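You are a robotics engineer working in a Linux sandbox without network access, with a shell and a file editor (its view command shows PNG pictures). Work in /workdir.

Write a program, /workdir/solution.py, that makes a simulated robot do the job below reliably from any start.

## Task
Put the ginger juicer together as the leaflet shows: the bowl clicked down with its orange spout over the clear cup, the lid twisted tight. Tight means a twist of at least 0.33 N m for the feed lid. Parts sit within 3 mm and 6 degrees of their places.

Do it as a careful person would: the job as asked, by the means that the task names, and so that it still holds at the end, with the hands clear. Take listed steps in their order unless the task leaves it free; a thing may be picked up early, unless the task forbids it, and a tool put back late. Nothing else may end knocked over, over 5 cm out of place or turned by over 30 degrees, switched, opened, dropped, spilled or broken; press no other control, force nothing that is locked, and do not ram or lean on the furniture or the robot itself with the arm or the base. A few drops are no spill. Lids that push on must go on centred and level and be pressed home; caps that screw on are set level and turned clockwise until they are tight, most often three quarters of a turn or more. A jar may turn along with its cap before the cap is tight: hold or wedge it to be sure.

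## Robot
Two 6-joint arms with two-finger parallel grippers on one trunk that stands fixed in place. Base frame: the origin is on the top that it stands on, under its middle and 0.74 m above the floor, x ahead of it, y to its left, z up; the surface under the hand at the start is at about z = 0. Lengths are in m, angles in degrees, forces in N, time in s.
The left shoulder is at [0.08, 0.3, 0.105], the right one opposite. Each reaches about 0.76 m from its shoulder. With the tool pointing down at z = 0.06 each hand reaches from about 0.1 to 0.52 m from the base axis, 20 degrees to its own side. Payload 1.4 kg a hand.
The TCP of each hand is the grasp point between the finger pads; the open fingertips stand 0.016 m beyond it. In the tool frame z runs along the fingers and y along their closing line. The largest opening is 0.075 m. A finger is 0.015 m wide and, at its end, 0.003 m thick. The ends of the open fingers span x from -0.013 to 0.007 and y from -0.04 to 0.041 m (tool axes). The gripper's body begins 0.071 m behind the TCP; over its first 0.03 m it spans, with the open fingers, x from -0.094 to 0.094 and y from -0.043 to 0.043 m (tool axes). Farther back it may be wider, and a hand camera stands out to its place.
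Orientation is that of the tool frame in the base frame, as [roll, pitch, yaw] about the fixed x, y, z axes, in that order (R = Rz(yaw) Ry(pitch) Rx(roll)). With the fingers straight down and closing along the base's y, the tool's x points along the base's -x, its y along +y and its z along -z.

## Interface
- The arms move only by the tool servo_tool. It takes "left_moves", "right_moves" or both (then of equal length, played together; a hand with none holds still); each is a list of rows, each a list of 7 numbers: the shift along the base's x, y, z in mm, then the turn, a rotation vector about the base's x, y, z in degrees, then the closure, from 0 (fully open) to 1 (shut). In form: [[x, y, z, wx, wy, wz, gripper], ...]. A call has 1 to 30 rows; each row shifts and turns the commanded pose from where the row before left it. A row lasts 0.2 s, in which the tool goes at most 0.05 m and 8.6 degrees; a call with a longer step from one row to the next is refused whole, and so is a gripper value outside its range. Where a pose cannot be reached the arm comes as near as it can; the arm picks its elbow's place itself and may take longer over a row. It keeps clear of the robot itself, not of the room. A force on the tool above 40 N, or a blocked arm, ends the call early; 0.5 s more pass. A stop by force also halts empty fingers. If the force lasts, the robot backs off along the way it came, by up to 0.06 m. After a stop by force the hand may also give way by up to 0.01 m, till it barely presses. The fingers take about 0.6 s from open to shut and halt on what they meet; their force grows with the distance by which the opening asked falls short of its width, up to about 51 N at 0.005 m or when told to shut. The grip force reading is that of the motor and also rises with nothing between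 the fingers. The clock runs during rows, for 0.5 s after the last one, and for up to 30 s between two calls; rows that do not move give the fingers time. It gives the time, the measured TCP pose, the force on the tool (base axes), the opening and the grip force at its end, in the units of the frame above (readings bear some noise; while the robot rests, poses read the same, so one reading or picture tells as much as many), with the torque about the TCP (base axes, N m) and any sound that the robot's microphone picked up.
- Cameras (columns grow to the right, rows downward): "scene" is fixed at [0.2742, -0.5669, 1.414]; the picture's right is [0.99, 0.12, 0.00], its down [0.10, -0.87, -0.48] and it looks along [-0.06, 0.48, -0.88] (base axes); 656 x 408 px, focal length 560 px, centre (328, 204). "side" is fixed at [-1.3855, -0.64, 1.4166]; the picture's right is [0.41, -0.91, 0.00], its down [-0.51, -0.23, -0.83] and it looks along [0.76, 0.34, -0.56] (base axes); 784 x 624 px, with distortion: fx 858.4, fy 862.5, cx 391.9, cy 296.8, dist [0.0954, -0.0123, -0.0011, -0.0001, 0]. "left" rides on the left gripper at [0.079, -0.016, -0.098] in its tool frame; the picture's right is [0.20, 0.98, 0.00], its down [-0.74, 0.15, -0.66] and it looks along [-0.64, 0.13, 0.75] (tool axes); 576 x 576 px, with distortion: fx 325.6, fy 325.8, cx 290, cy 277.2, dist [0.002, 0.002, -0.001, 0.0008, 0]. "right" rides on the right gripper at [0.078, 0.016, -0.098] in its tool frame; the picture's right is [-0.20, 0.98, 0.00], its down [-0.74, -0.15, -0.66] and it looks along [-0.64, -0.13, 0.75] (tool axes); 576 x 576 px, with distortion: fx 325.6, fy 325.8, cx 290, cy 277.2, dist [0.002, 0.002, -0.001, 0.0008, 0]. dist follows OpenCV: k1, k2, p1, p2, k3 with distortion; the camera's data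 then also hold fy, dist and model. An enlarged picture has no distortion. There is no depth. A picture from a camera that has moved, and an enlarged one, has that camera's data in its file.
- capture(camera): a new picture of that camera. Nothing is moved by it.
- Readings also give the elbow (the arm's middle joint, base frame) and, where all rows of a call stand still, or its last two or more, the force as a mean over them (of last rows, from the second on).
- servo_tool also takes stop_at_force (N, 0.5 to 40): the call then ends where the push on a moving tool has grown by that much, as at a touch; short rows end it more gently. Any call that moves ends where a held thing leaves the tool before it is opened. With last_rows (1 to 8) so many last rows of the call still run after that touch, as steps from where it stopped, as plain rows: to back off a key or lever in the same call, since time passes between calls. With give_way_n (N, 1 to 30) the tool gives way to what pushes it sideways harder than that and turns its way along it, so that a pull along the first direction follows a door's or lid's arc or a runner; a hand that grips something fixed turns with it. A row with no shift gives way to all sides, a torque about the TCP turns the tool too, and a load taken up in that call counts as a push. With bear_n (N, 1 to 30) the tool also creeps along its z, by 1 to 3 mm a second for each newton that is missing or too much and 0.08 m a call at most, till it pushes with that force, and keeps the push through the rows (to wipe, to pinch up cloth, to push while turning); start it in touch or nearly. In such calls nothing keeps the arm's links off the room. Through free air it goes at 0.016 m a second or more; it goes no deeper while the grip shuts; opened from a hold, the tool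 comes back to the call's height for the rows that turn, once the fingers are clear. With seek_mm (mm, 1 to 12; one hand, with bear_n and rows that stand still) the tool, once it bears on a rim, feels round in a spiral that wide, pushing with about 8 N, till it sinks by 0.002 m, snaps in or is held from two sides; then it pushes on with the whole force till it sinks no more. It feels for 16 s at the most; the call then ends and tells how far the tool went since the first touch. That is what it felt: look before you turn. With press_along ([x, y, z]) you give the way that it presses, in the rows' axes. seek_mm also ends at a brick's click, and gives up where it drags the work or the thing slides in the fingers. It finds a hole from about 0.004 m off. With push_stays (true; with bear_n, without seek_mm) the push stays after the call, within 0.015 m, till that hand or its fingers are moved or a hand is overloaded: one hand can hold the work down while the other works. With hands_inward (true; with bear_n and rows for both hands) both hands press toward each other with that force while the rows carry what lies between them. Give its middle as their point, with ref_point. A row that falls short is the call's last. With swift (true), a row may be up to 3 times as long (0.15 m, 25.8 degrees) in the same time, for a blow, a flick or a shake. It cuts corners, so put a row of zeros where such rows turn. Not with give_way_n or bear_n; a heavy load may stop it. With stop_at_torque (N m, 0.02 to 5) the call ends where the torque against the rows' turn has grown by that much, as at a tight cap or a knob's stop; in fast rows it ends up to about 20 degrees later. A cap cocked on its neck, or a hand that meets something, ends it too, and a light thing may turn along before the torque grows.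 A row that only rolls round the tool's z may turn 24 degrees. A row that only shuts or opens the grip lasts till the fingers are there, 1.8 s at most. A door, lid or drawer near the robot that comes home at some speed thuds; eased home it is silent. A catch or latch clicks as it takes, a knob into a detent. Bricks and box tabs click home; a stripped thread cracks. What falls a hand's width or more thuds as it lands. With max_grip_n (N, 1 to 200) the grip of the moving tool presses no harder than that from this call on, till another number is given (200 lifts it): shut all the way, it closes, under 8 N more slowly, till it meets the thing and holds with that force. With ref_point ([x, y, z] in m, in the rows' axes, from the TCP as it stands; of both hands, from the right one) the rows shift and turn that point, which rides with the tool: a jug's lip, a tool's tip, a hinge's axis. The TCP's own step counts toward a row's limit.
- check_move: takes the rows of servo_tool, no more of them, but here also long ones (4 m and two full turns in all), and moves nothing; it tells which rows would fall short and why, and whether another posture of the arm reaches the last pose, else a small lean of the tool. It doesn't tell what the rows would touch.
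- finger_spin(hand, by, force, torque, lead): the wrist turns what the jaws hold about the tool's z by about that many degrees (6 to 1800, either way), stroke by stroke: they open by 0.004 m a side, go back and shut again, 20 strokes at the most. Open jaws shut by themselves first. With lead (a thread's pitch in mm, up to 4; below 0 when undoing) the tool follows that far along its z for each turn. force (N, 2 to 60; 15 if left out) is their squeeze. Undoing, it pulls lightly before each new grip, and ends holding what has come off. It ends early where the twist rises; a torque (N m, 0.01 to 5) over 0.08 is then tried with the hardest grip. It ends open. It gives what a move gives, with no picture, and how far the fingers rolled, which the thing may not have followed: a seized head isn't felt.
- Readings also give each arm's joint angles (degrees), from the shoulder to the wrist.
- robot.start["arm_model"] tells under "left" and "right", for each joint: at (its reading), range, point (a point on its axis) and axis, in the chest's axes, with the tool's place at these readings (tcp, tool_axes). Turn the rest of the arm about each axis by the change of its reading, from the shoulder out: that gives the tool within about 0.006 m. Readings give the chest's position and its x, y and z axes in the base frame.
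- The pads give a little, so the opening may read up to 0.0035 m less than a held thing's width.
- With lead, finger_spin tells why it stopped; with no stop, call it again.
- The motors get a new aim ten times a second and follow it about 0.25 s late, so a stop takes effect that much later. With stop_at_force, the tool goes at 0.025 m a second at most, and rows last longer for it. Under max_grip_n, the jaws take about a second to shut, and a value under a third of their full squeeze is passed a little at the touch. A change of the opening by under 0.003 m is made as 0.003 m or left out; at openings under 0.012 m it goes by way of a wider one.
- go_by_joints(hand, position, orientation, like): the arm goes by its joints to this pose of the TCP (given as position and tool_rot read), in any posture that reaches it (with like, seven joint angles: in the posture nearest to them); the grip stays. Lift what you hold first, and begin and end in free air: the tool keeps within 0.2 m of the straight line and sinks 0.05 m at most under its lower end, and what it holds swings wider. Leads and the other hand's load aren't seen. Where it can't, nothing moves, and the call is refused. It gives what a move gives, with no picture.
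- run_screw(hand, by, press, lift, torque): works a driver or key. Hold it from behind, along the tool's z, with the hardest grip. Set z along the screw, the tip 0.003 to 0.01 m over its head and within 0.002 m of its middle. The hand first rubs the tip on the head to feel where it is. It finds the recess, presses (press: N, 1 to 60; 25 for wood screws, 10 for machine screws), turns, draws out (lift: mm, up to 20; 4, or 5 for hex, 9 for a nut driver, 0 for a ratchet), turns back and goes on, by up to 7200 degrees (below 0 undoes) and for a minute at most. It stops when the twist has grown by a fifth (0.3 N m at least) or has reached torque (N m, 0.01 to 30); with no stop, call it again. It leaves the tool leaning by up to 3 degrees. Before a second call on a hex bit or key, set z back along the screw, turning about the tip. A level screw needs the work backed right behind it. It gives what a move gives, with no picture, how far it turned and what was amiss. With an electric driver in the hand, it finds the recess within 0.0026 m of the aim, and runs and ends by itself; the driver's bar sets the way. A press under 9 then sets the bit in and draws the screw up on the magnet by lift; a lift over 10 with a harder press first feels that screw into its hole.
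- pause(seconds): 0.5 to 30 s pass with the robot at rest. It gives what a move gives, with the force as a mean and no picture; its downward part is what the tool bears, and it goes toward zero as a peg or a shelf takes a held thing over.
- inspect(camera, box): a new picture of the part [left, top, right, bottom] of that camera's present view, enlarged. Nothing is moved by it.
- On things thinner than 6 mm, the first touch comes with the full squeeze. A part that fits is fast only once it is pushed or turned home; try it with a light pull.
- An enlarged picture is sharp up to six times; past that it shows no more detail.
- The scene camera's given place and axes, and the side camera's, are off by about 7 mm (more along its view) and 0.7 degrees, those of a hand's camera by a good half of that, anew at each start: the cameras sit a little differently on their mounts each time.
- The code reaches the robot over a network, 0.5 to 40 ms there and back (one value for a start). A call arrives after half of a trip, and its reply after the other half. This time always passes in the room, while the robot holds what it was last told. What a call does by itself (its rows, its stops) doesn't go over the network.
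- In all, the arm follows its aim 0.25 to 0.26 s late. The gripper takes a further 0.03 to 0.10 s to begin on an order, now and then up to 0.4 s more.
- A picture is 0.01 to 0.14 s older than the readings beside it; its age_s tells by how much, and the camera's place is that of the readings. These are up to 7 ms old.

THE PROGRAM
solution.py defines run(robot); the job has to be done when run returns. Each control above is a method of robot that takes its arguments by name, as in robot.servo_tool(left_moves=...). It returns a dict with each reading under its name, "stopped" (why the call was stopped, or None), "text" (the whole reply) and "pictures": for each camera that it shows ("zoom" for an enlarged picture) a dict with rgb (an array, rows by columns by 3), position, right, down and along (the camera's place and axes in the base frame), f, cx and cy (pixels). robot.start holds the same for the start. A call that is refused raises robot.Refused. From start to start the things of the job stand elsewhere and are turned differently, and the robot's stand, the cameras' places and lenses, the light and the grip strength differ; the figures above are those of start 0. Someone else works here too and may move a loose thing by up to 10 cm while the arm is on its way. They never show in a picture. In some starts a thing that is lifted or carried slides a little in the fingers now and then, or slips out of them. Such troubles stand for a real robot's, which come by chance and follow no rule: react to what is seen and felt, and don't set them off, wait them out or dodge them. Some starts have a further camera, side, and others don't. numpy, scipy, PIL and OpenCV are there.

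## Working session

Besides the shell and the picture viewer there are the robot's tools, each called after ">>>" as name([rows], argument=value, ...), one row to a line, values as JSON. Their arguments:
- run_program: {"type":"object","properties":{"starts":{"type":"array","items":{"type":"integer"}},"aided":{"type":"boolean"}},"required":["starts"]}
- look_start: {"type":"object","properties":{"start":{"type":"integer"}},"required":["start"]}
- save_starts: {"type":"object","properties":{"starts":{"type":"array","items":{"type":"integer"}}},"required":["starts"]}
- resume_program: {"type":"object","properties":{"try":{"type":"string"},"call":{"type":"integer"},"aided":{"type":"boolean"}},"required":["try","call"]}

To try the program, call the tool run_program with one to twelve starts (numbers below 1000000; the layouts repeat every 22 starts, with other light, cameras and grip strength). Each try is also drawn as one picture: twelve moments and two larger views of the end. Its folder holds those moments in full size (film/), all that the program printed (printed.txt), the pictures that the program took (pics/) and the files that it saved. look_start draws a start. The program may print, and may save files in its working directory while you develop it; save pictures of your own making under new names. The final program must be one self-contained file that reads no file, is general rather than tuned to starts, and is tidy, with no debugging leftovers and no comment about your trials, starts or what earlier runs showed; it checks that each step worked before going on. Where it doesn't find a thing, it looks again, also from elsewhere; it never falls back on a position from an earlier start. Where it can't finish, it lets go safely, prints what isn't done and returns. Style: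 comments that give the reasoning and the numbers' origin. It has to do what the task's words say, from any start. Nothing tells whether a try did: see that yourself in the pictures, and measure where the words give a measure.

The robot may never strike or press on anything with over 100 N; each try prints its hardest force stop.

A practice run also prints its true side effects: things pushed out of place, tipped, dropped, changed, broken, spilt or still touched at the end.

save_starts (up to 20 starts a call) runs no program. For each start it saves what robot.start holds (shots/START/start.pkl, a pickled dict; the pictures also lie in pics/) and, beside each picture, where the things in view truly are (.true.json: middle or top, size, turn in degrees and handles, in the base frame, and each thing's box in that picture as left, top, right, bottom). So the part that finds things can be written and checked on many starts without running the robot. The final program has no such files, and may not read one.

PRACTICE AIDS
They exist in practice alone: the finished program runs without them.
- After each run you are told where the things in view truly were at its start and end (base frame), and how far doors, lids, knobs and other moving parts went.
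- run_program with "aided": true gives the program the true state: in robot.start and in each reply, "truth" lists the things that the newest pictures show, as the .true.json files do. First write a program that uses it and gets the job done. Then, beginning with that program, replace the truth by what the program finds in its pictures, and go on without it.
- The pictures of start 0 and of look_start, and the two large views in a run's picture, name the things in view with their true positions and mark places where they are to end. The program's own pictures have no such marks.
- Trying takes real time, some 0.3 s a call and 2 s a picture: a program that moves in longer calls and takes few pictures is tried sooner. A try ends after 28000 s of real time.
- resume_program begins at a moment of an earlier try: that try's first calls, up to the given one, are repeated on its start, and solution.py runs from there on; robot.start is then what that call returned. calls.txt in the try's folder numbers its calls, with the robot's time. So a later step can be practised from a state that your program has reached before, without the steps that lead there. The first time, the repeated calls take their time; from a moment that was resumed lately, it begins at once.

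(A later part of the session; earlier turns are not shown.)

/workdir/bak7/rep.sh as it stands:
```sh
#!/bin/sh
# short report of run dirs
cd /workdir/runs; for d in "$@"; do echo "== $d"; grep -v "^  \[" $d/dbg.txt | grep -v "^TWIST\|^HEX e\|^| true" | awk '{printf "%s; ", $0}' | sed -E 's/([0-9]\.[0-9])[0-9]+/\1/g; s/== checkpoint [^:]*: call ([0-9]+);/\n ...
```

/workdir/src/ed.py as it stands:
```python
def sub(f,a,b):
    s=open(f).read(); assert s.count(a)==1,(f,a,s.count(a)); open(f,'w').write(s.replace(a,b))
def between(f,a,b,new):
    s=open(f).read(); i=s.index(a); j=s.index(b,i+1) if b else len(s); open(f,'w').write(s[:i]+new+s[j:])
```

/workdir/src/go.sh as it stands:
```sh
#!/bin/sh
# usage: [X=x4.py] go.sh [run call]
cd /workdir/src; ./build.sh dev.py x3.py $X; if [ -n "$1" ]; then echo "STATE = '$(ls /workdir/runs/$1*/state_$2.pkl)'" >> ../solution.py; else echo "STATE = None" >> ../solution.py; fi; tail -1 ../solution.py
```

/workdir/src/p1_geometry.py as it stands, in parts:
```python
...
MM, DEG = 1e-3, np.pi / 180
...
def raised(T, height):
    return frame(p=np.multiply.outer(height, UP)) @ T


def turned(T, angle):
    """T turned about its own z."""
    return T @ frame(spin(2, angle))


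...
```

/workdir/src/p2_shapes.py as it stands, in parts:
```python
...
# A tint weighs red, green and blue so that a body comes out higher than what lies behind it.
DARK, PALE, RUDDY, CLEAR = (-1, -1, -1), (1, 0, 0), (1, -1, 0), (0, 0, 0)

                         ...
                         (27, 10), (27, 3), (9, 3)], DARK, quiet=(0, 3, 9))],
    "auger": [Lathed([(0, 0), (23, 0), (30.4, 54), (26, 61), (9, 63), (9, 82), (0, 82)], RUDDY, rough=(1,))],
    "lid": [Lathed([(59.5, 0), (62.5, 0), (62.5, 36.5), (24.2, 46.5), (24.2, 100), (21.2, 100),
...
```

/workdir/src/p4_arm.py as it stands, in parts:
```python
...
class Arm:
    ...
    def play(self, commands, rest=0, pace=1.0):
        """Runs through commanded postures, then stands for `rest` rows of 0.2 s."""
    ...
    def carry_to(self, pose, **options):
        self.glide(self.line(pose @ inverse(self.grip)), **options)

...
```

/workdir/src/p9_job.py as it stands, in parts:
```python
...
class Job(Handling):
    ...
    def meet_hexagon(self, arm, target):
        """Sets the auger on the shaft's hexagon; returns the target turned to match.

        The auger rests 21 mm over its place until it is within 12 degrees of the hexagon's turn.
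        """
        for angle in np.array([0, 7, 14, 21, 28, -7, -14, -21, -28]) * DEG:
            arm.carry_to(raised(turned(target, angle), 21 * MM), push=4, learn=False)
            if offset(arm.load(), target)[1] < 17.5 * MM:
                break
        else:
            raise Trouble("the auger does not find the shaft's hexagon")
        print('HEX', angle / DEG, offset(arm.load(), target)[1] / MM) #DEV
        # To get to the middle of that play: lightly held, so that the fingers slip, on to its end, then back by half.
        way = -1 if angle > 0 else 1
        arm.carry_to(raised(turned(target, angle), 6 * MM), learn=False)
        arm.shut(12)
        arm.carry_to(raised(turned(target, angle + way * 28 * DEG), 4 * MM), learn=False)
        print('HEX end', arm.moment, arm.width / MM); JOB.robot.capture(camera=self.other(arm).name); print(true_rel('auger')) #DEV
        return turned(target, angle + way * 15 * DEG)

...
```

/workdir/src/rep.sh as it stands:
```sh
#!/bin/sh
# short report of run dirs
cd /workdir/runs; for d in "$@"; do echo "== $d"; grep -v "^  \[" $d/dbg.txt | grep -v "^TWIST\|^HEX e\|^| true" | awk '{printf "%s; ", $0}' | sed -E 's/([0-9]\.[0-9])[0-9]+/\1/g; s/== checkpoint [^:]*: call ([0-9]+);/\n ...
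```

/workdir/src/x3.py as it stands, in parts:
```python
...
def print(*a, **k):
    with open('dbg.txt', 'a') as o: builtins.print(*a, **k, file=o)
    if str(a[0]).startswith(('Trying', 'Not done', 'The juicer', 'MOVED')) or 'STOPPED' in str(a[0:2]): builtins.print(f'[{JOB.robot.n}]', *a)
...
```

>>> run_program(starts=[112,113,114,115,116,117], aided=true)

```text
start 112: the program ran to its end; ended at 1196 s after 554 calls; force stops 0; side effects: none; picture: runs/044_start112/film.png
truly, at the start (base frame, m): pulp cup middle [0.467, 0.186, 0.04], turned -79.0 degrees; juice cup middle [0.109, 0.019, 0.04], turned -98.0 degrees; wiper cage middle [0.189, 0.4, 0.035], turned -12.0 degrees; cone strainer middle [0.287, -0.089, 0.04], turned -36.0 degrees; juicer auger middle [0.47, 0.069, 0.041], turned -97.0 degrees; juicer pusher middle [0.159, 0.172, 0.042], turned 131.0 degrees; juicer bowl middle [0.431, 0.363, 0.033], turned -89.0 degrees; feed lid middle [0.516, -0.192, 0.05], turned 31.0 degrees; juicer base middle [0.33, 0.145, 0.076], turned -90.0 degrees; cross bar middle [0.44, -0.42, 0.012], turned -87.0 degrees; drip pan middle [0.281, -0.396, 0.015], turned -65.0 degrees; juicer leaflet middle [0.619, 0.145, 0.133], turned -90.0 degrees; honey press frame middle [0.33, -0.605, 0.08], turned -90.0 degrees; spindle rest middle [0.462, -0.635, 0.02], turned -90.0 degrees; honey press leaflet middle [0.619, -0.605, 0.133], turned -90.0 degrees
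truly, at the end (base frame, m): pulp cup middle [0.329, 0.252, 0.052], turned -89.0 degrees; juice cup middle [0.329, 0.037, 0.052], turned -127.0 degrees; wiper cage middle [0.33, 0.145, 0.155], turned -115.0 degrees; cone strainer middle [0.33, 0.145, 0.16], turned -49.0 degrees; juicer auger middle [0.33, 0.145, 0.165], turned -32.0 degrees; juicer pusher middle [0.329, 0.146, 0.258], turned 121.0 degrees; juicer bowl middle [0.33, 0.146, 0.148], turned -91.0 degrees; feed lid middle [0.33, 0.145, 0.221], turned -8.0 degrees; honey press frame middle [0.33, -0.605, 0.08], turned -90.0 degrees; spindle rest middle [0.462, -0.635, 0.02], turned -90.0 degrees; comb basket middle [0.3, -0.81, 0.04], turned -90.0 degrees; drip pan middle [0.281, -0.396, 0.015], turned -65.0 degrees; cross bar middle [0.44, -0.42, 0.012], turned -87.0 degrees; walnut tray middle [0.22, 0.8, 0.014], turned -90.0 degrees; pressing plate middle [0.43, -0.805, 0.024], turned -90.0 degrees; honey press leaflet middle [0.619, -0.605, 0.133], turned -90.0 degrees
[85] MOVED juice cup between 84 and 85: [0.109, 0.019, 0.04] -> [0.125, -0.064, 0.04] tilt 0 mounted False
[87] Trying to set the juice cup in its place: the juice cup is no longer where it was.
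[108] MOVED:   [108] find juice cup in 4 views: (-207.3,-208.1,0.1) lean(0.0,0.0) yaw 89.9 | true[108] (-205,-209,0..80) tilt 0 yaw -7
[554] The juicer is put together.

start 113: the program ran to its end; ended at 1207 s after 548 calls; force stops 0; side effects: none; picture: runs/044_start113/film.png
truly, at the start (base frame, m): pulp cup middle [0.102, -0.172, 0.04], turned -23.0 degrees; juice cup middle [0.161, 0.034, 0.04], turned -139.0 degrees; wiper cage middle [0.253, 0.343, 0.035], turned 155.0 degrees; cone strainer middle [0.27, -0.205, 0.04], turned -90.0 degrees; juicer auger middle [0.464, -0.098, 0.041], turned -85.0 degrees; juicer pusher middle [0.155, 0.16, 0.042], turned -96.0 degrees; juicer bowl middle [0.418, 0.3, 0.033], turned -82.0 degrees; feed lid middle [0.419, -0.233, 0.05], turned -67.0 degrees; drip pan middle [0.281, -0.496, 0.015], turned -65.0 degrees; cross bar middle [0.44, -0.52, 0.012], turned -87.0 degrees; juicer base middle [0.33, 0.045, 0.076], turned -90.0 degrees; juicer leaflet middle [0.619, 0.045, 0.133], turned -90.0 degrees; honey press frame middle [0.33, -0.705, 0.08], turned -90.0 degrees
truly, at the end (base frame, m): pulp cup middle [0.331, 0.152, 0.052], turned -16.0 degrees; juice cup middle [0.33, -0.063, 0.052], turned -146.0 degrees; wiper cage middle [0.33, 0.045, 0.155], turned 116.0 degrees; cone strainer middle [0.329, 0.045, 0.16], turned -108.0 degrees; juicer auger middle [0.33, 0.045, 0.165], turned -88.0 degrees; juicer pusher middle [0.33, 0.044, 0.258], turned -155.0 degrees; juicer bowl middle [0.33, 0.046, 0.148], turned -90.0 degrees; feed lid middle [0.33, 0.045, 0.221], turned -107.0 degrees; honey press frame middle [0.33, -0.705, 0.08], turned -90.0 degrees; drip pan middle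 [0.281, -0.496, 0.015], turned -65.0 degrees; walnut tray middle [0.22, 0.7, 0.014], turned -90.0 degrees; cross bar middle [0.44, -0.52, 0.012], turned -87.0 degrees; spindle rest middle [0.462, -0.735, 0.02], turned -90.0 degrees; honey press leaflet middle [0.619, -0.705, 0.133], turned -90.0 degrees; comb basket middle [0.3, -0.91, 0.04], turned -90.0 degrees; pressing plate middle [0.43, -0.905, 0.024], turned -90.0 degrees
[129] MOVED pulp cup between 128 and 129: [0.102, -0.172, 0.04] -> [0.17, -0.198, 0.04] tilt 0 mounted False
[131] Trying to set the pulp cup in its place: the pulp cup is no longer where it was.
[154] MOVED:   [154] find pulp cup in 4 views: (-161.3,-244.0,-0.1) lean(0.0,0.0) yaw 89.2 | true[154] (-160,-243,0..80) tilt 0 yaw 67
[548] The juicer is put together.

start 114: the program ran to its end; ended at 1337 s after 621 calls; force stops 0; side effects: none; picture: runs/044_start114/film.png
truly, at the start (base frame, m): pulp cup middle [0.085, 0.084, 0.04], turned 106.0 degrees; wiper cage middle [0.2, 0.452, 0.035], turned 97.0 degrees; cone strainer middle [0.171, -0.132, 0.04], turned 104.0 degrees; juicer auger middle [0.463, 0.098, 0.041], turned 83.0 degrees; juicer pusher middle [0.183, 0.23, 0.042], turned 10.0 degrees; juicer bowl middle [0.429, 0.387, 0.033], turned -81.0 degrees; feed lid middle [0.383, -0.116, 0.05], turned 117.0 degrees; juicer base middle [0.33, 0.145, 0.076], turned -90.0 degrees; cross bar middle [0.44, -0.42, 0.012], turned -87.0 degrees; drip pan middle [0.281, -0.396, 0.015], turned -65.0 degrees; juicer leaflet middle [0.619, 0.145, 0.133], turned -90.0 degrees; honey press frame middle [0.33, -0.605, 0.08], turned -90.0 degrees; spindle rest middle [0.462, -0.635, 0.02], turned -90.0 degrees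; honey press leaflet middle [0.619, -0.605, 0.133], turned -90.0 degrees
truly, at the end (base frame, m): pulp cup middle [0.329, 0.252, 0.052], turned 88.0 degrees; juice cup middle [0.33, 0.038, 0.052], turned 140.0 degrees; wiper cage middle [0.33, 0.146, 0.155], turned 43.0 degrees; juicer pusher middle [0.33, 0.145, 0.258], turned -108.0 degrees; juicer bowl middle [0.33, 0.146, 0.148], turned -91.0 degrees; feed lid middle [0.33, 0.145, 0.221], turned -2.0 degrees; honey press frame middle [0.33, -0.605, 0.08], turned -90.0 degrees; spindle rest middle [0.462, -0.635, 0.02], turned -90.0 degrees; comb basket middle [0.3, -0.81, 0.04], turned -90.0 degrees; walnut tray middle [0.22, 0.8, 0.014], turned -90.0 degrees; drip pan middle [0.281, -0.396, 0.015], turned -65.0 degrees; pressing plate middle [0.43, -0.805, 0.024], turned -90.0 degrees; cross bar middle [0.44, -0.42, 0.012], turned -87.0 degrees; honey press leaflet middle [0.619, -0.605, 0.133], turned -90.0 degrees
[83] MOVED juice cup between 82 and 83: [0.182, 0.33, 0.04] -> [0.255, 0.38, 0.04] tilt 0 mounted False
[85] Trying to set the juice cup in its place: the juice cup is no longer where it was.
[104] MOVED:   [104] find juice cup in 4 views: (-75.6,234.8,0.1) lean(-0.0,-0.0) yaw 88.7 | true[103] (-75,235,0..80) tilt 0 yaw 169
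[621] The juicer is put together.

start 115: the program ran to its end; ended at 1167 s after 538 calls; force stops 0; side effects: none; picture: runs/044_start115/film.png
truly, at the start (base frame, m): pulp cup middle [0.157, -0.205, 0.04], turned 40.0 degrees; juice cup middle [0.136, -0.051, 0.04], turned -126.0 degrees; wiper cage middle [0.126, 0.155, 0.035], turned 133.0 degrees; cone strainer middle [0.209, -0.314, 0.04], turned -83.0 degrees; juicer auger middle [0.463, -0.031, 0.041], turned 9.0 degrees; juicer pusher middle [0.127, 0.036, 0.042], turned -6.0 degrees; juicer bowl middle [0.388, 0.182, 0.033], turned -87.0 degrees; feed lid middle [0.409, -0.356, 0.05], turned 129.0 degrees; juicer base middle [0.33, -0.055, 0.076], turned -90.0 degrees; juicer leaflet middle [0.619, -0.055, 0.133], turned -90.0 degrees; drip pan middle [0.281, -0.596, 0.015], turned -65.0 degrees; cross bar middle [0.44, -0.62, 0.012], turned -87.0 degrees; walnut tray middle [0.22, 0.6, 0.014], turned -90.0 degrees
truly, at the end (base frame, m): pulp cup middle [0.33, 0.053, 0.052], turned 58.0 degrees; juice cup middle [0.329, -0.164, 0.052], turned -90.0 degrees; wiper cage middle [0.329, -0.055, 0.155], turned 76.0 degrees; cone strainer middle [0.33, -0.054, 0.16], turned -10.0 degrees; juicer auger middle [0.33, -0.055, 0.165], turned -28.0 degrees; juicer pusher middle [0.329, -0.056, 0.258], turned -88.0 degrees; juicer bowl middle [0.33, -0.054, 0.148], turned -91.0 degrees; feed lid middle [0.33, -0.055, 0.221], turned 78.0 degrees; drip pan middle [0.281, -0.596, 0.015], turned -65.0 degrees; walnut tray middle [0.22, 0.6, 0.014], turned -90.0 degrees; cross bar middle [0.44, -0.62, 0.012], turned -87.0 degrees; honey press frame middle [0.33, -0.805,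 0.08], turned -90.0 degrees; spindle rest middle [0.462, -0.835, 0.02], turned -90.0 degrees; honey press leaflet middle [0.619, -0.805, 0.133], turned -90.0 degrees
[83] MOVED juice cup between 82 and 83: [0.136, -0.051, 0.04] -> [0.107, -0.122, 0.04] tilt 0 mounted False
[85] Trying to set the juice cup in its place: the juice cup is no longer where it was.
[103] MOVED:   [103] find juice cup in 4 views: (-224.0,-66.5,-0.0) lean(0.0,-0.0) yaw 91.5 | true[103] (-223,-67,0..80) tilt 0 yaw -37
[538] The juicer is put together.

start 116: the program ran to its end; ended at 1224 s after 574 calls; force stops 0; side effects: none; picture: runs/044_start116/film.png
truly, at the start (base frame, m): pulp cup middle [0.121, -0.072, 0.04], turned -20.0 degrees; juice cup middle [0.138, 0.191, 0.04], turned 160.0 degrees; wiper cage middle [0.223, 0.421, 0.035], turned 130.0 degrees; cone strainer middle [0.18, -0.184, 0.04], turned -171.0 degrees; juicer auger middle [0.463, 0.094, 0.041], turned -11.0 degrees; juicer pusher middle [0.164, 0.037, 0.042], turned 45.0 degrees; juicer bowl middle [0.406, 0.403, 0.033], turned -70.0 degrees; feed lid middle [0.431, -0.115, 0.05], turned 82.0 degrees; juicer base middle [0.33, 0.145, 0.076], turned -90.0 degrees; cross bar middle [0.44, -0.42, 0.012], turned -87.0 degrees; drip pan middle [0.281, -0.396, 0.015], turned -65.0 degrees; juicer leaflet middle [0.619, 0.145, 0.133], turned -90.0 degrees; honey press frame middle [0.33, -0.605, 0.08], turned -90.0 degrees; spindle rest middle [0.462, -0.635, 0.02], turned -90.0 degrees; honey press leaflet middle [0.619, -0.605, 0.133], turned -90.0 degrees
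truly, at the end (base frame, m): pulp cup middle [0.329, 0.252, 0.052], turned -3.0 degrees; juice cup middle [0.329, 0.037, 0.052], turned 170.0 degrees; wiper cage middle [0.329, 0.146, 0.155], turned 103.0 degrees; cone strainer middle [0.329, 0.145, 0.16], turned -135.0 degrees; juicer auger middle [0.33, 0.146, 0.165], turned 29.0 degrees; juicer pusher middle [0.33, 0.145, 0.258], turned 118.0 degrees; juicer bowl middle [0.33, 0.146, 0.148], turned -90.0 degrees; feed lid middle [0.33, 0.145, 0.221], turned -16.0 degrees; honey press frame middle [0.33, -0.605, 0.08], turned -90.0 degrees; spindle rest middle [0.462, -0.635, 0.02], turned -90.0 degrees; comb basket middle [0.3, -0.81, 0.04], turned -90.0 degrees; drip pan middle [0.281, -0.396, 0.015], turned -65.0 degrees; cross bar middle [0.44, -0.42, 0.012], turned -87.0 degrees; walnut tray middle [0.22, 0.8, 0.014], turned -90.0 degrees; pressing plate middle [0.43, -0.805, 0.024], turned -90.0 degrees; honey press leaflet middle [0.619, -0.605, 0.133], turned -90.0 degrees
[374] Trying to set the auger in its place: the auger does not find the shaft's hexagon.
[574] The juicer is put together.

start 117: the program ran to its end; ended at 1229 s after 579 calls; force stops 0; side effects: none; picture: runs/044_start117/film.png
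truly, at the start (base frame, m): pulp cup middle [0.187, -0.156, 0.04], turned -173.0 degrees; juice cup middle [0.221, 0.256, 0.04], turned 29.0 degrees; wiper cage middle [0.128, 0.095, 0.035], turned -100.0 degrees; cone strainer middle [0.081, -0.146, 0.04], turned -108.0 degrees; juicer auger middle [0.463, -0.03, 0.041], turned 84.0 degrees; juicer pusher middle [0.47, 0.142, 0.042], turned -133.0 degrees; juicer bowl middle [0.408, 0.322, 0.033], turned 99.0 degrees; feed lid middle [0.407, -0.287, 0.05], turned 155.0 degrees; drip pan middle [0.281, -0.496, 0.015], turned -65.0 degrees; cross bar middle [0.44, -0.52, 0.012], turned -87.0 degrees; juicer base middle [0.33, 0.045, 0.076], turned -90.0 degrees; juicer leaflet middle [0.619, 0.045, 0.133], turned -90.0 degrees; honey press frame middle [0.33, -0.705, 0.08], turned -90.0 degrees
truly, at the end (base frame, m): pulp cup middle [0.33, 0.153, 0.052], turned -125.0 degrees; juice cup middle [0.329, -0.062, 0.052], turned 8.0 degrees; wiper cage middle [0.331, 0.045, 0.155], turned -146.0 degrees; cone strainer middle [0.33, 0.045, 0.16], turned -27.0 degrees; juicer auger middle [0.33, 0.046, 0.165], turned 88.0 degrees; juicer pusher middle [0.33, 0.045, 0.258], turned -125.0 degrees; juicer bowl middle [0.33, 0.046, 0.148], turned -91.0 degrees; feed lid middle [0.33, 0.045, 0.221], turned 104.0 degrees; honey press frame middle [0.33, -0.705, 0.08], turned -90.0 degrees; drip pan middle [0.281, -0.496, 0.015], turned -65.0 degrees; cross bar middle [0.44, -0.52, 0.012], turned -87.0 degrees; walnut tray middle [0.22, 0.7, 0.014], turned -90.0 degrees; spindle rest middle [0.462, -0.735, 0.02], turned -90.0 degrees; honey press leaflet middle [0.619, -0.705, 0.133], turned -90.0 degrees; comb basket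 middle [0.3, -0.91, 0.04], turned -90.0 degrees; pressing plate middle [0.43, -0.905, 0.024], turned -90.0 degrees
[579] The juicer is put together.
```

```bash
cd /workdir/runs; ../src/rep.sh 044_start114 044_start116; grep -n "auger" 044_start114/dbg.txt | tail -4 | cut -c1-220;  grep -n "auger\|HEX" 044_start116/dbg.txt | sed -n 5,40p | cut -c1-230; grep -h "^HEX [-0-9]" 03[6-9]*/dbg.txt 04*/dbg.txt | awk '{printf "%d/%.1f ", $2, $3}'
```

```text
== 044_start114
[73] juice cup left 20 [ 0.1 -0.0]; MOVED juice cup between 82 and 83: [0.1, 0.3, 0.0] -> [0.2, 0.3, 0.0] tilt 0 mounted False; Trying to set the juice cup in its place: the juice cup is no longer where it was.; juice cup left 20 [ 0.1 -0.0]; MOVED:   [104] find juice cup in 4 views: (-75.6,234.8,0.1) lean(-0.0,-0.0) yaw 88.7 | true[103] (-75,235,0..80) tilt 0 yaw 169; juice cup left 25 [ 0.2 -0.0]; juice cup right 40; G0 2.1; S 1.6 1.4 2.4 0.4; [174] pulp cup left 45; G1 -0.1; S 0.5 -0.6 1.6 0.4; [225] bowl left 25; G0 -0.9; G2 -0.6; S 0.3 1.3 0.1 0.4; [285] PUSH 15  PUSH 24 [ 0.8 -1.  24.3] heard: snap; [297] cage left 40; G0 0.9; S 0.7 0.0 0.3 0.6; [339] strainer left 40; G0 0.2; G0 0.5; S 0.9 -0.7 0.5 0.4; [388] auger left 45; G0 0.6; HEX 7.0 14.6; S 0.3 -0.0 0.1 0.5; [440] lid left 50; G0 -0.8; S 0.6 0.3 0.1 0.5; [484] S 0.3 -0.5 0.1 0.4; [535] pusher right 55 [ 0.4 -0.1]; pusher left 60; G1 0.1; S 0.0 -0.1 0.1 0.8; [615] [621] The juicer is put together.; 

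== 044_start116
[74] juice cup right 50; G0 3.5; S 0.6 0.2 0.4 0.5; [117] pulp cup left 35; G0 0.7; S 1.1 -0.4 1.0 0.4; [164] bowl left 25; G0 0.4; G0 2.2; S 0.4 1.2 0.0 0.4; [213] PUSH 15  PUSH 24 [-1.7  0.6 20.8] heard: snap; [225] cage left 40; G0 1.1; S 1.1 0.1 0.1 0.5; [267] strainer left 45; G0 0.6; G2 2.4; S 1.0 -0.1 0.4 0.5; [328] auger left 55; G0 1.6; Trying to set the auger in its place: the auger does not find the shaft's hexagon.; auger left 50; G0 0.3; HEX 14.0 8.6; S 0.6 0.1 0.7 0.6; [435] lid left 50; G0 -1.2; S 0.2 -0.0 0.2 0.5; [478] S 0.9 -0.9 0.3 0.5; [527] pusher left 60; G0 0.6; S 0.5 -0.1 0.0 0.7; [570] [574] The juicer is put together.; 

123:  [440] sits auger (0.1,0.2,124.0) lean(-0.2,0.1) yaw 132.0 sup 0.56/1.9 moved 0.2mm 0.2d base:0.50/0.5 bowl:0.51/1.3 cage:0.59/1.5 | true[440] (0,1,124..206) tilt 0 yaw -121
124:  [440] sits auger (0.3,-0.1,124.0) lean(-0.3,0.4) yaw 131.8 sup 0.55/1.9 moved 3.6mm 0.3d base:0.50/0.5 bowl:0.51/1.3 cage:0.59/1.5 | true[440] (0,1,124..206) tilt 0 yaw -121
125:SITS auger 0.3343513067445514 -0.015720066610991346 0.1823440624149951 0.5607374985798659
126:== checkpoint set the auger in its place cpu 188: call 440
93:  [348] watch auger (140.1,-50.4,134.7) lean(-2.1,1.2) yaw 89.9 sup 0.46/0.8 moved 4.9mm 0.9d  | true[348] (138,-49,133..216) tilt 1 yaw 79
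94:  [348] watch auger (140.2,-50.0,134.9) lean(-1.5,1.3) yaw 89.9 sup 0.51/0.8 moved 3.8mm 0.4d  | true[348] (138,-49,133..216) tilt 1 yaw 79
95:  [354] watch auger (0.4,-0.2,233.2) lean(-0.4,0.2) yaw 149.9 sup 0.49/0.8 moved 0.7mm 0.4d  | true[354] (-2,0,233..315) tilt 0 yaw 139
96:  [359] watch auger (-2.3,-1.5,171.1) lean(0.9,-0.2) yaw 149.8 sup 0.63/1.3 moved 3.5mm 1.5d base:0.51/0.3 bowl:0.48/1.2 cage:0.50/1.5 | true[359] (-2,-1,171..253) tilt 0 yaw 139
97:  [364] watch auger (0.5,-0.3,156.1) lean(-0.5,0.3) yaw 149.9 sup 0.67/1.3 moved 0.4mm 0.2d base:0.49/0.3 bowl:0.51/1.4 cage:0.43/1.6 | true[364] (0,0,155..239) tilt 1 yaw 139
98:  [364] watch auger (-5.3,3.9,159.7) lean(15.3,-9.0) yaw 149.9 sup 0.15/1.2 moved 1.6mm 0.4d base:0.49/0.3 bowl:0.51/1.4 cage:0.43/1.6 | true[364] (0,0,155..239) tilt 1 yaw 139
99:GATE auger 0 1.6
100:Trying to set the auger in its place: the auger does not find the shaft's hexagon.
101:  [381] watch auger (109.4,343.8,126.2) lean(-0.3,-1.0) yaw -159.9 sup 0.50/0.8 moved 2.9mm 1.3d  | true[381] (108,340,123..206) tilt 0 yaw -141
102:PLAN auger left 50 None
103:  [393] recheck auger (115.5,341.1,-1.7) lean(-0.1,-0.1) yaw -160.2 sup 0.29/1.0 moved 2.0mm 0.1d  | true[393] (113,336,0..82) tilt 0 yaw -141
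104:  [399] reach auger (113.7,337.7,1.9) lean(-0.5,-1.3) yaw -160.2 sup 0.23/0.9 moved 4.3mm 1.4d  | true[399] (113,336,0..82) tilt 0 yaw -141
105:  [404] watch auger (108.5,345.2,128.8) lean(2.1,2.7) yaw -159.8 sup 0.12/0.9 moved 8.1mm 4.8d  | true[404] (110,337,123..207) tilt 1 yaw -144
106:  [404] watch auger (108.9,338.2,127.2) lean(1.0,8.6) yaw -159.6 sup 0.13/0.9 moved 2.7mm 1.2d  | true[404] (110,337,123..207) tilt 1 yaw -144
107:  [410] watch auger (6.6,0.8,225.2) lean(4.4,-2.4) yaw 89.8 sup 0.20/0.9 moved 9.1mm 5.5d  | true[410] (2,1,222..306) tilt 1 yaw 105
108:  [410] watch auger (4.8,1.4,223.1) lean(-1.4,0.2) yaw 89.7 sup 0.59/0.9 moved 13.9mm 3.9d  | true[410] (2,1,222..306) tilt 1 yaw 105
109:  [415] watch auger (-1.3,-1.4,171.4) lean(0.2,-0.4) yaw 89.9 sup 0.71/1.5 moved 2.3mm 0.9d base:0.59/0.4 bowl:0.44/1.0 cage:0.50/1.3 | true[415] (-1,-1,171..253) tilt 0 yaw 105
110:  [415] watch auger (-1.7,-1.3,171.3) lean(0.5,-0.5) yaw 89.8 sup 0.71/1.5 moved 6.5mm 1.8d base:0.59/0.4 bowl:0.44/1.0 cage:0.50/1.3 | true[415] (-1,-1,171..253) tilt 0 yaw 105
111:  [420] watch auger (0.5,-0.0,155.7) lean(-0.2,-0.1) yaw 89.9 sup 0.68/1.6 moved 0.5mm 0.1d base:0.55/0.4 bowl:0.45/1.2 cage:0.49/1.5 | true[420] (0,0,155..238) tilt 0 yaw 105
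112:GATE auger 0 0.3
113:HEX 14.0 8.664743966450116
114:HEX end [-0.04 -0.13  0.23] 17.4
116:  [435] sits auger (1.5,-0.2,124.2) lean(-0.7,0.4) yaw 89.0 sup 0.61/1.6 moved 1.5mm 0.8d base:0.57/0.4 bowl:0.44/1.4 cage:0.47/1.6 | true[435] (0,1,124..206) tilt 0 yaw 119
117:  [435] sits auger (2.1,-0.5,124.1) lean(-1.2,0.6) yaw 89.0 sup 0.60/1.6 moved 3.2mm 0.7d base:0.57/0.4 bowl:0.44/1.4 cage:0.47/1.6 | true[435] (0,1,124..206) tilt 0 yaw 119
118:SITS auger 0.640292702152347 0.17415686020452736 0.7740656381098645 0.6107650248645551
119:== checkpoint set the auger in its place cpu 169: call 435
7/11.8 -7/12.8 14/14.5 0/11.9 0/16.5 0/17.1 14/13.5 0/15.2 7/12.9 -7/10.5 0/12.5 28/5.9 0/17.4 -7/15.3 0/15.9 14/10.9 0/14.8 14/10.1 7/11.9 21/13.7 21/12.8 0/12.0 7/13.3 0/16.6 -7/15.1 28/8.6 7/13.0 0/16.5 -7/13.6 0/15.6 7/14.6 7/14.0 -7/11.4 7/14.6 0/13.5 14/8.7 28/9.9 
```

```bash
cd /workdir/runs/044_start116; awk '/^--- 365 /,/^--- 376 /' log.txt | grep "MISS\|left_wrist_force\|left_moment\|^---" | cut -c1-150; python3 - <<'EOF'
import cv2,numpy as np
ims=[cv2.imread(f'fit_{n:04d}.jpg')[:, :576] for n in (393,399,404)]
cv2.imwrite('/tmp/a.png',np.hstack(ims))
EOF
```

```text
--- 365 servo_tool left_moves=7 max_grip_n=50 by call<play<play<glide
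left_wrist_force: [1.6, -0.9, 2.2]
left_moment: [0.0, 0.16, -0.03]
=== MISS left auger [ 0.13 -0.18 -0.23  0.32  0.32 -0.13] mm [-0.62  0.7   1.61] lead [-0.88 -0.63 -0.91 -0.64 -1.27 -0.95  0.15  1.24  1.36  1.1   0.
--- 366 servo_tool left_moves=7 max_grip_n=50 by call<play<play<glide
left_wrist_force: [-2.6, 0.2, 8.1]
left_moment: [0.22, 0.24, 0.05]
=== MISS left auger [ 0.13  0.35 -0.02  0.28  0.07  0.07] mm [-0.27 -0.45 -2.39] lead [-0.88 -0.63 -0.91 -0.64 -1.27 -0.95  0.15  1.24  1.36  1.1   0.
--- 367 servo_tool left_moves=8 max_grip_n=50 by call<play<play<glide
left_wrist_force: [-2.4, 4.2, -2.3]
left_moment: [-0.03, 0.0, -0.13]
=== MISS left auger [ 0.61  0.52 -0.29  0.46  0.39 -0.03] mm [-0.79 -1.92 -1.72] lead [-0.88 -0.63 -0.91 -0.64 -1.27 -0.95  0.15  1.24  1.36  1.1   0.
--- 368 servo_tool left_moves=8 max_grip_n=50 by call<play<play<glide
left_wrist_force: [-2.0, 3.6, -1.6]
left_moment: [-0.04, 0.04, -0.11]
=== MISS left auger [ 0.42  0.8  -0.57  0.69  0.08  0.02] mm [-0.41 -2.16 -1.71] lead [-0.88 -0.63 -0.91 -0.64 -1.27 -0.95  0.15  1.24  1.36  1.1   0.
--- 369 servo_tool left_moves=8 max_grip_n=50 by call<play<play<glide
left_wrist_force: [-1.3, 4.0, -2.7]
left_moment: [-0.05, -0.02, -0.09]
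=== MISS left auger [ 0.37  0.9  -0.65  0.7   0.03 -0.02] mm [-0.12 -2.26 -1.65] lead [-0.88 -0.63 -0.91 -0.64 -1.27 -0.95  0.15  1.24  1.36  1.1   0.
--- 370 servo_tool left_moves=8 max_grip_n=50 by call<play<play<glide
left_wrist_force: [-0.7, 4.1, -1.9]
left_moment: [-0.04, -0.01, -0.09]
=== MISS left auger [ 0.71  0.9  -0.37  0.45  0.41 -0.05] mm [-0.51 -3.03 -2.56] lead [-0.88 -0.63 -0.91 -0.64 -1.27 -0.95  0.15  1.24  1.36  1.1   0.
--- 371 servo_tool left_moves=17 max_grip_n=50 by call<play<play<glide
left_wrist_force: [-3.3, -1.1, -2.6]
left_moment: [-0.14, -0.03, 0.43]
=== MISS left auger [ 0.05  0.7   0.09 -0.53  0.8   1.97] mm [ 2.79 -0.78 -2.57] lead [-0.88 -0.63 -0.91 -0.64 -1.27 -0.95  0.15  1.24  1.36  1.1   0.
--- 372 servo_tool left_moves=8 max_grip_n=50 by call<play<play<glide
left_wrist_force: [-2.8, -1.8, -1.4]
left_moment: [-0.26, -0.02, 0.41]
=== MISS left auger [ 0.07  0.54  0.3  -0.91  0.87  2.29] mm [ 3.   -0.74 -2.5 ] lead [-0.88 -0.63 -0.91 -0.64 -1.27 -0.95  0.15  1.24  1.36  1.1   0.
--- 373 servo_tool left_moves=9 max_grip_n=50 by call<play<play<glide
left_wrist_force: [-3.8, -0.6, -3.0]
left_moment: [-0.04, -0.06, 0.1]
=== MISS left auger [ 0.08  0.75 -0.11 -0.36 -0.14  0.21] mm [ 2.24 -1.6  -1.82] lead [-0.88 -0.63 -0.91 -0.64 -1.27 -0.95  0.15  1.24  1.36  1.1   0.
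--- 374 servo_tool left_moves=8 max_grip_n=50 by call<play<play<glide
left_wrist_force: [-3.3, -1.8, -3.0]
left_moment: [-0.08, -0.09, 0.09]
=== MISS left auger [-0.02  0.53  0.16 -0.58 -0.35  0.3 ] mm [ 1.8  -1.37 -1.9 ] lead [-0.88 -0.63 -0.91 -0.64 -1.27 -0.95  0.15  1.24  1.36  1.1   0.
--- 375 servo_tool left_moves=22 max_grip_n=50 by call<play<play<glide
left_wrist_force: [-4.5, -1.6, -8.8]
left_moment: [0.0, -0.08, 0.07]
=== MISS left auger [ 0.1   0.37  0.16 -0.68 -0.01 -0.07] mm [ 2.93 -1.21 -1.17] lead [-0.88 -0.63 -0.91 -0.64 -1.27 -0.95  0.15  1.24  1.36  1.1   0.
--- 376 servo_tool right_moves=25 max_grip_n=18 by call<play<play<glide
```

View /tmp/a.png

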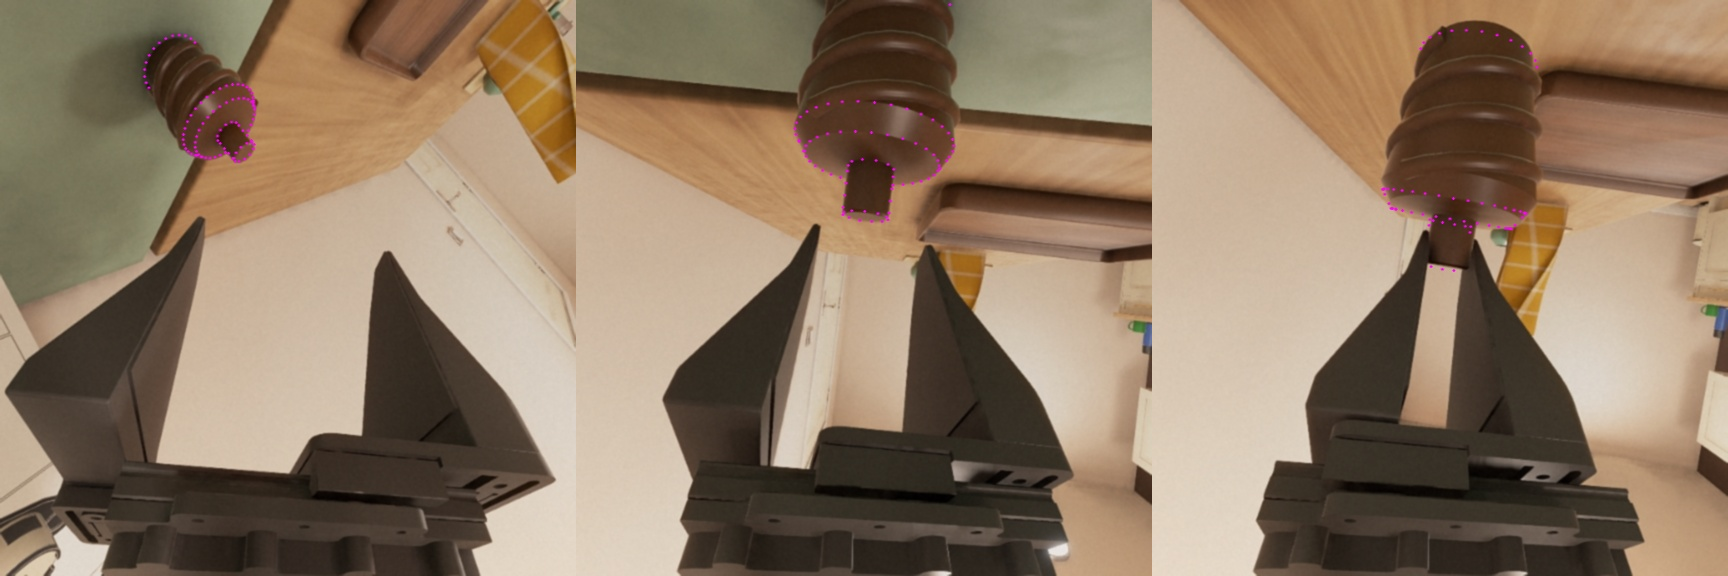

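```bash
cd /workdir/src; python3 - <<'EOF'
import cv2,numpy as np
im=cv2.imread('/tmp/a.png')[...,::-1].astype(float)
for n,(x,y) in dict(wood=(760,150),wood2=(1300,80),auger=(830,60),auger2=(1420,160),aug3=(930,130),mat=(700,40),tray=(1620,130),pin=(870,190)).items():
    c=im[y-2:y+3,x-2:x+3].mean((0,1)); print(n,c.round(),[round(c@[1,-k,0]) for k in (1,1.5,1.7,2)])
EOF
cat > /tmp/e.py <<'EOF'
from ed import *
sub('p2_shapes.py', 'DARK, PALE, RUDDY, CLEAR = (-1, -1, -1), (1, 0, 0), (1, -1, 0), (0, 0, 0)',
 'DARK, PALE, RUDDY, BROWN, CLEAR = (-1, -1, -1), (1, 0, 0), (1, -1, 0), (1, -1.7, 0), (0, 0, 0)')
sub('p2_shapes.py', '(9, 82), (0, 82)], RUDDY, rough=(1,))]', '(9, 82), (0, 82)], BROWN, rough=(1,))]')
sub('p9_job.py', '''        for angle in np.array([0, 7, 14, 21, 28, -7, -14, -21, -28]) * DEG:
            arm.carry_to(raised(turned(target, angle), 21 * MM), push=4, learn=False)
''', '''        # To and fro and ever more firmly, since it may catch on the very edge of that play.
        for count, angle in enumerate(np.r_[0:28:7, 28:-28:-7, -28:29:7] * DEG):
            arm.carry_to(raised(turned(target, angle), 21 * MM), push=4 + count / 5, learn=False)
''')
EOF
PYTHONPATH=. python3 /tmp/e.py; ./go.sh; grep -h "sits auger\|watch auger\|reach auger\|again auger\|recheck auger" ../runs/04[04]*/dbg.txt | awk '{for(i=1;i<=NF;i++) if($i=="sup"){split($(i+1),a,"/"); s[$2]+=a[1]; n[$2]++}} END{for(k in s) print k, s[k]/n[k], n[k]}'
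```

```text
wood [176. 131.  88.] [45, -21, -47, -86]
wood2 [171. 122.  80.] [49, -12, -36, -73]
auger [69. 44. 29.] [24, 2, -7, -20]
auger2 [77. 50. 32.] [27, 2, -8, -23]
aug3 [96. 60. 40.] [36, 6, -6, -24]
mat [123. 119.  92.] [4, -56, -79, -115]
tray [166. 124.  98.] [42, -20, -45, -82]
pin [64. 41. 24.] [23, 3, -6, -18]
STATE = None
recheck 0.502 10
watch 0.585556 81
sits 0.558333 24
look_again 0.525 12
reach 0.603077 13
```

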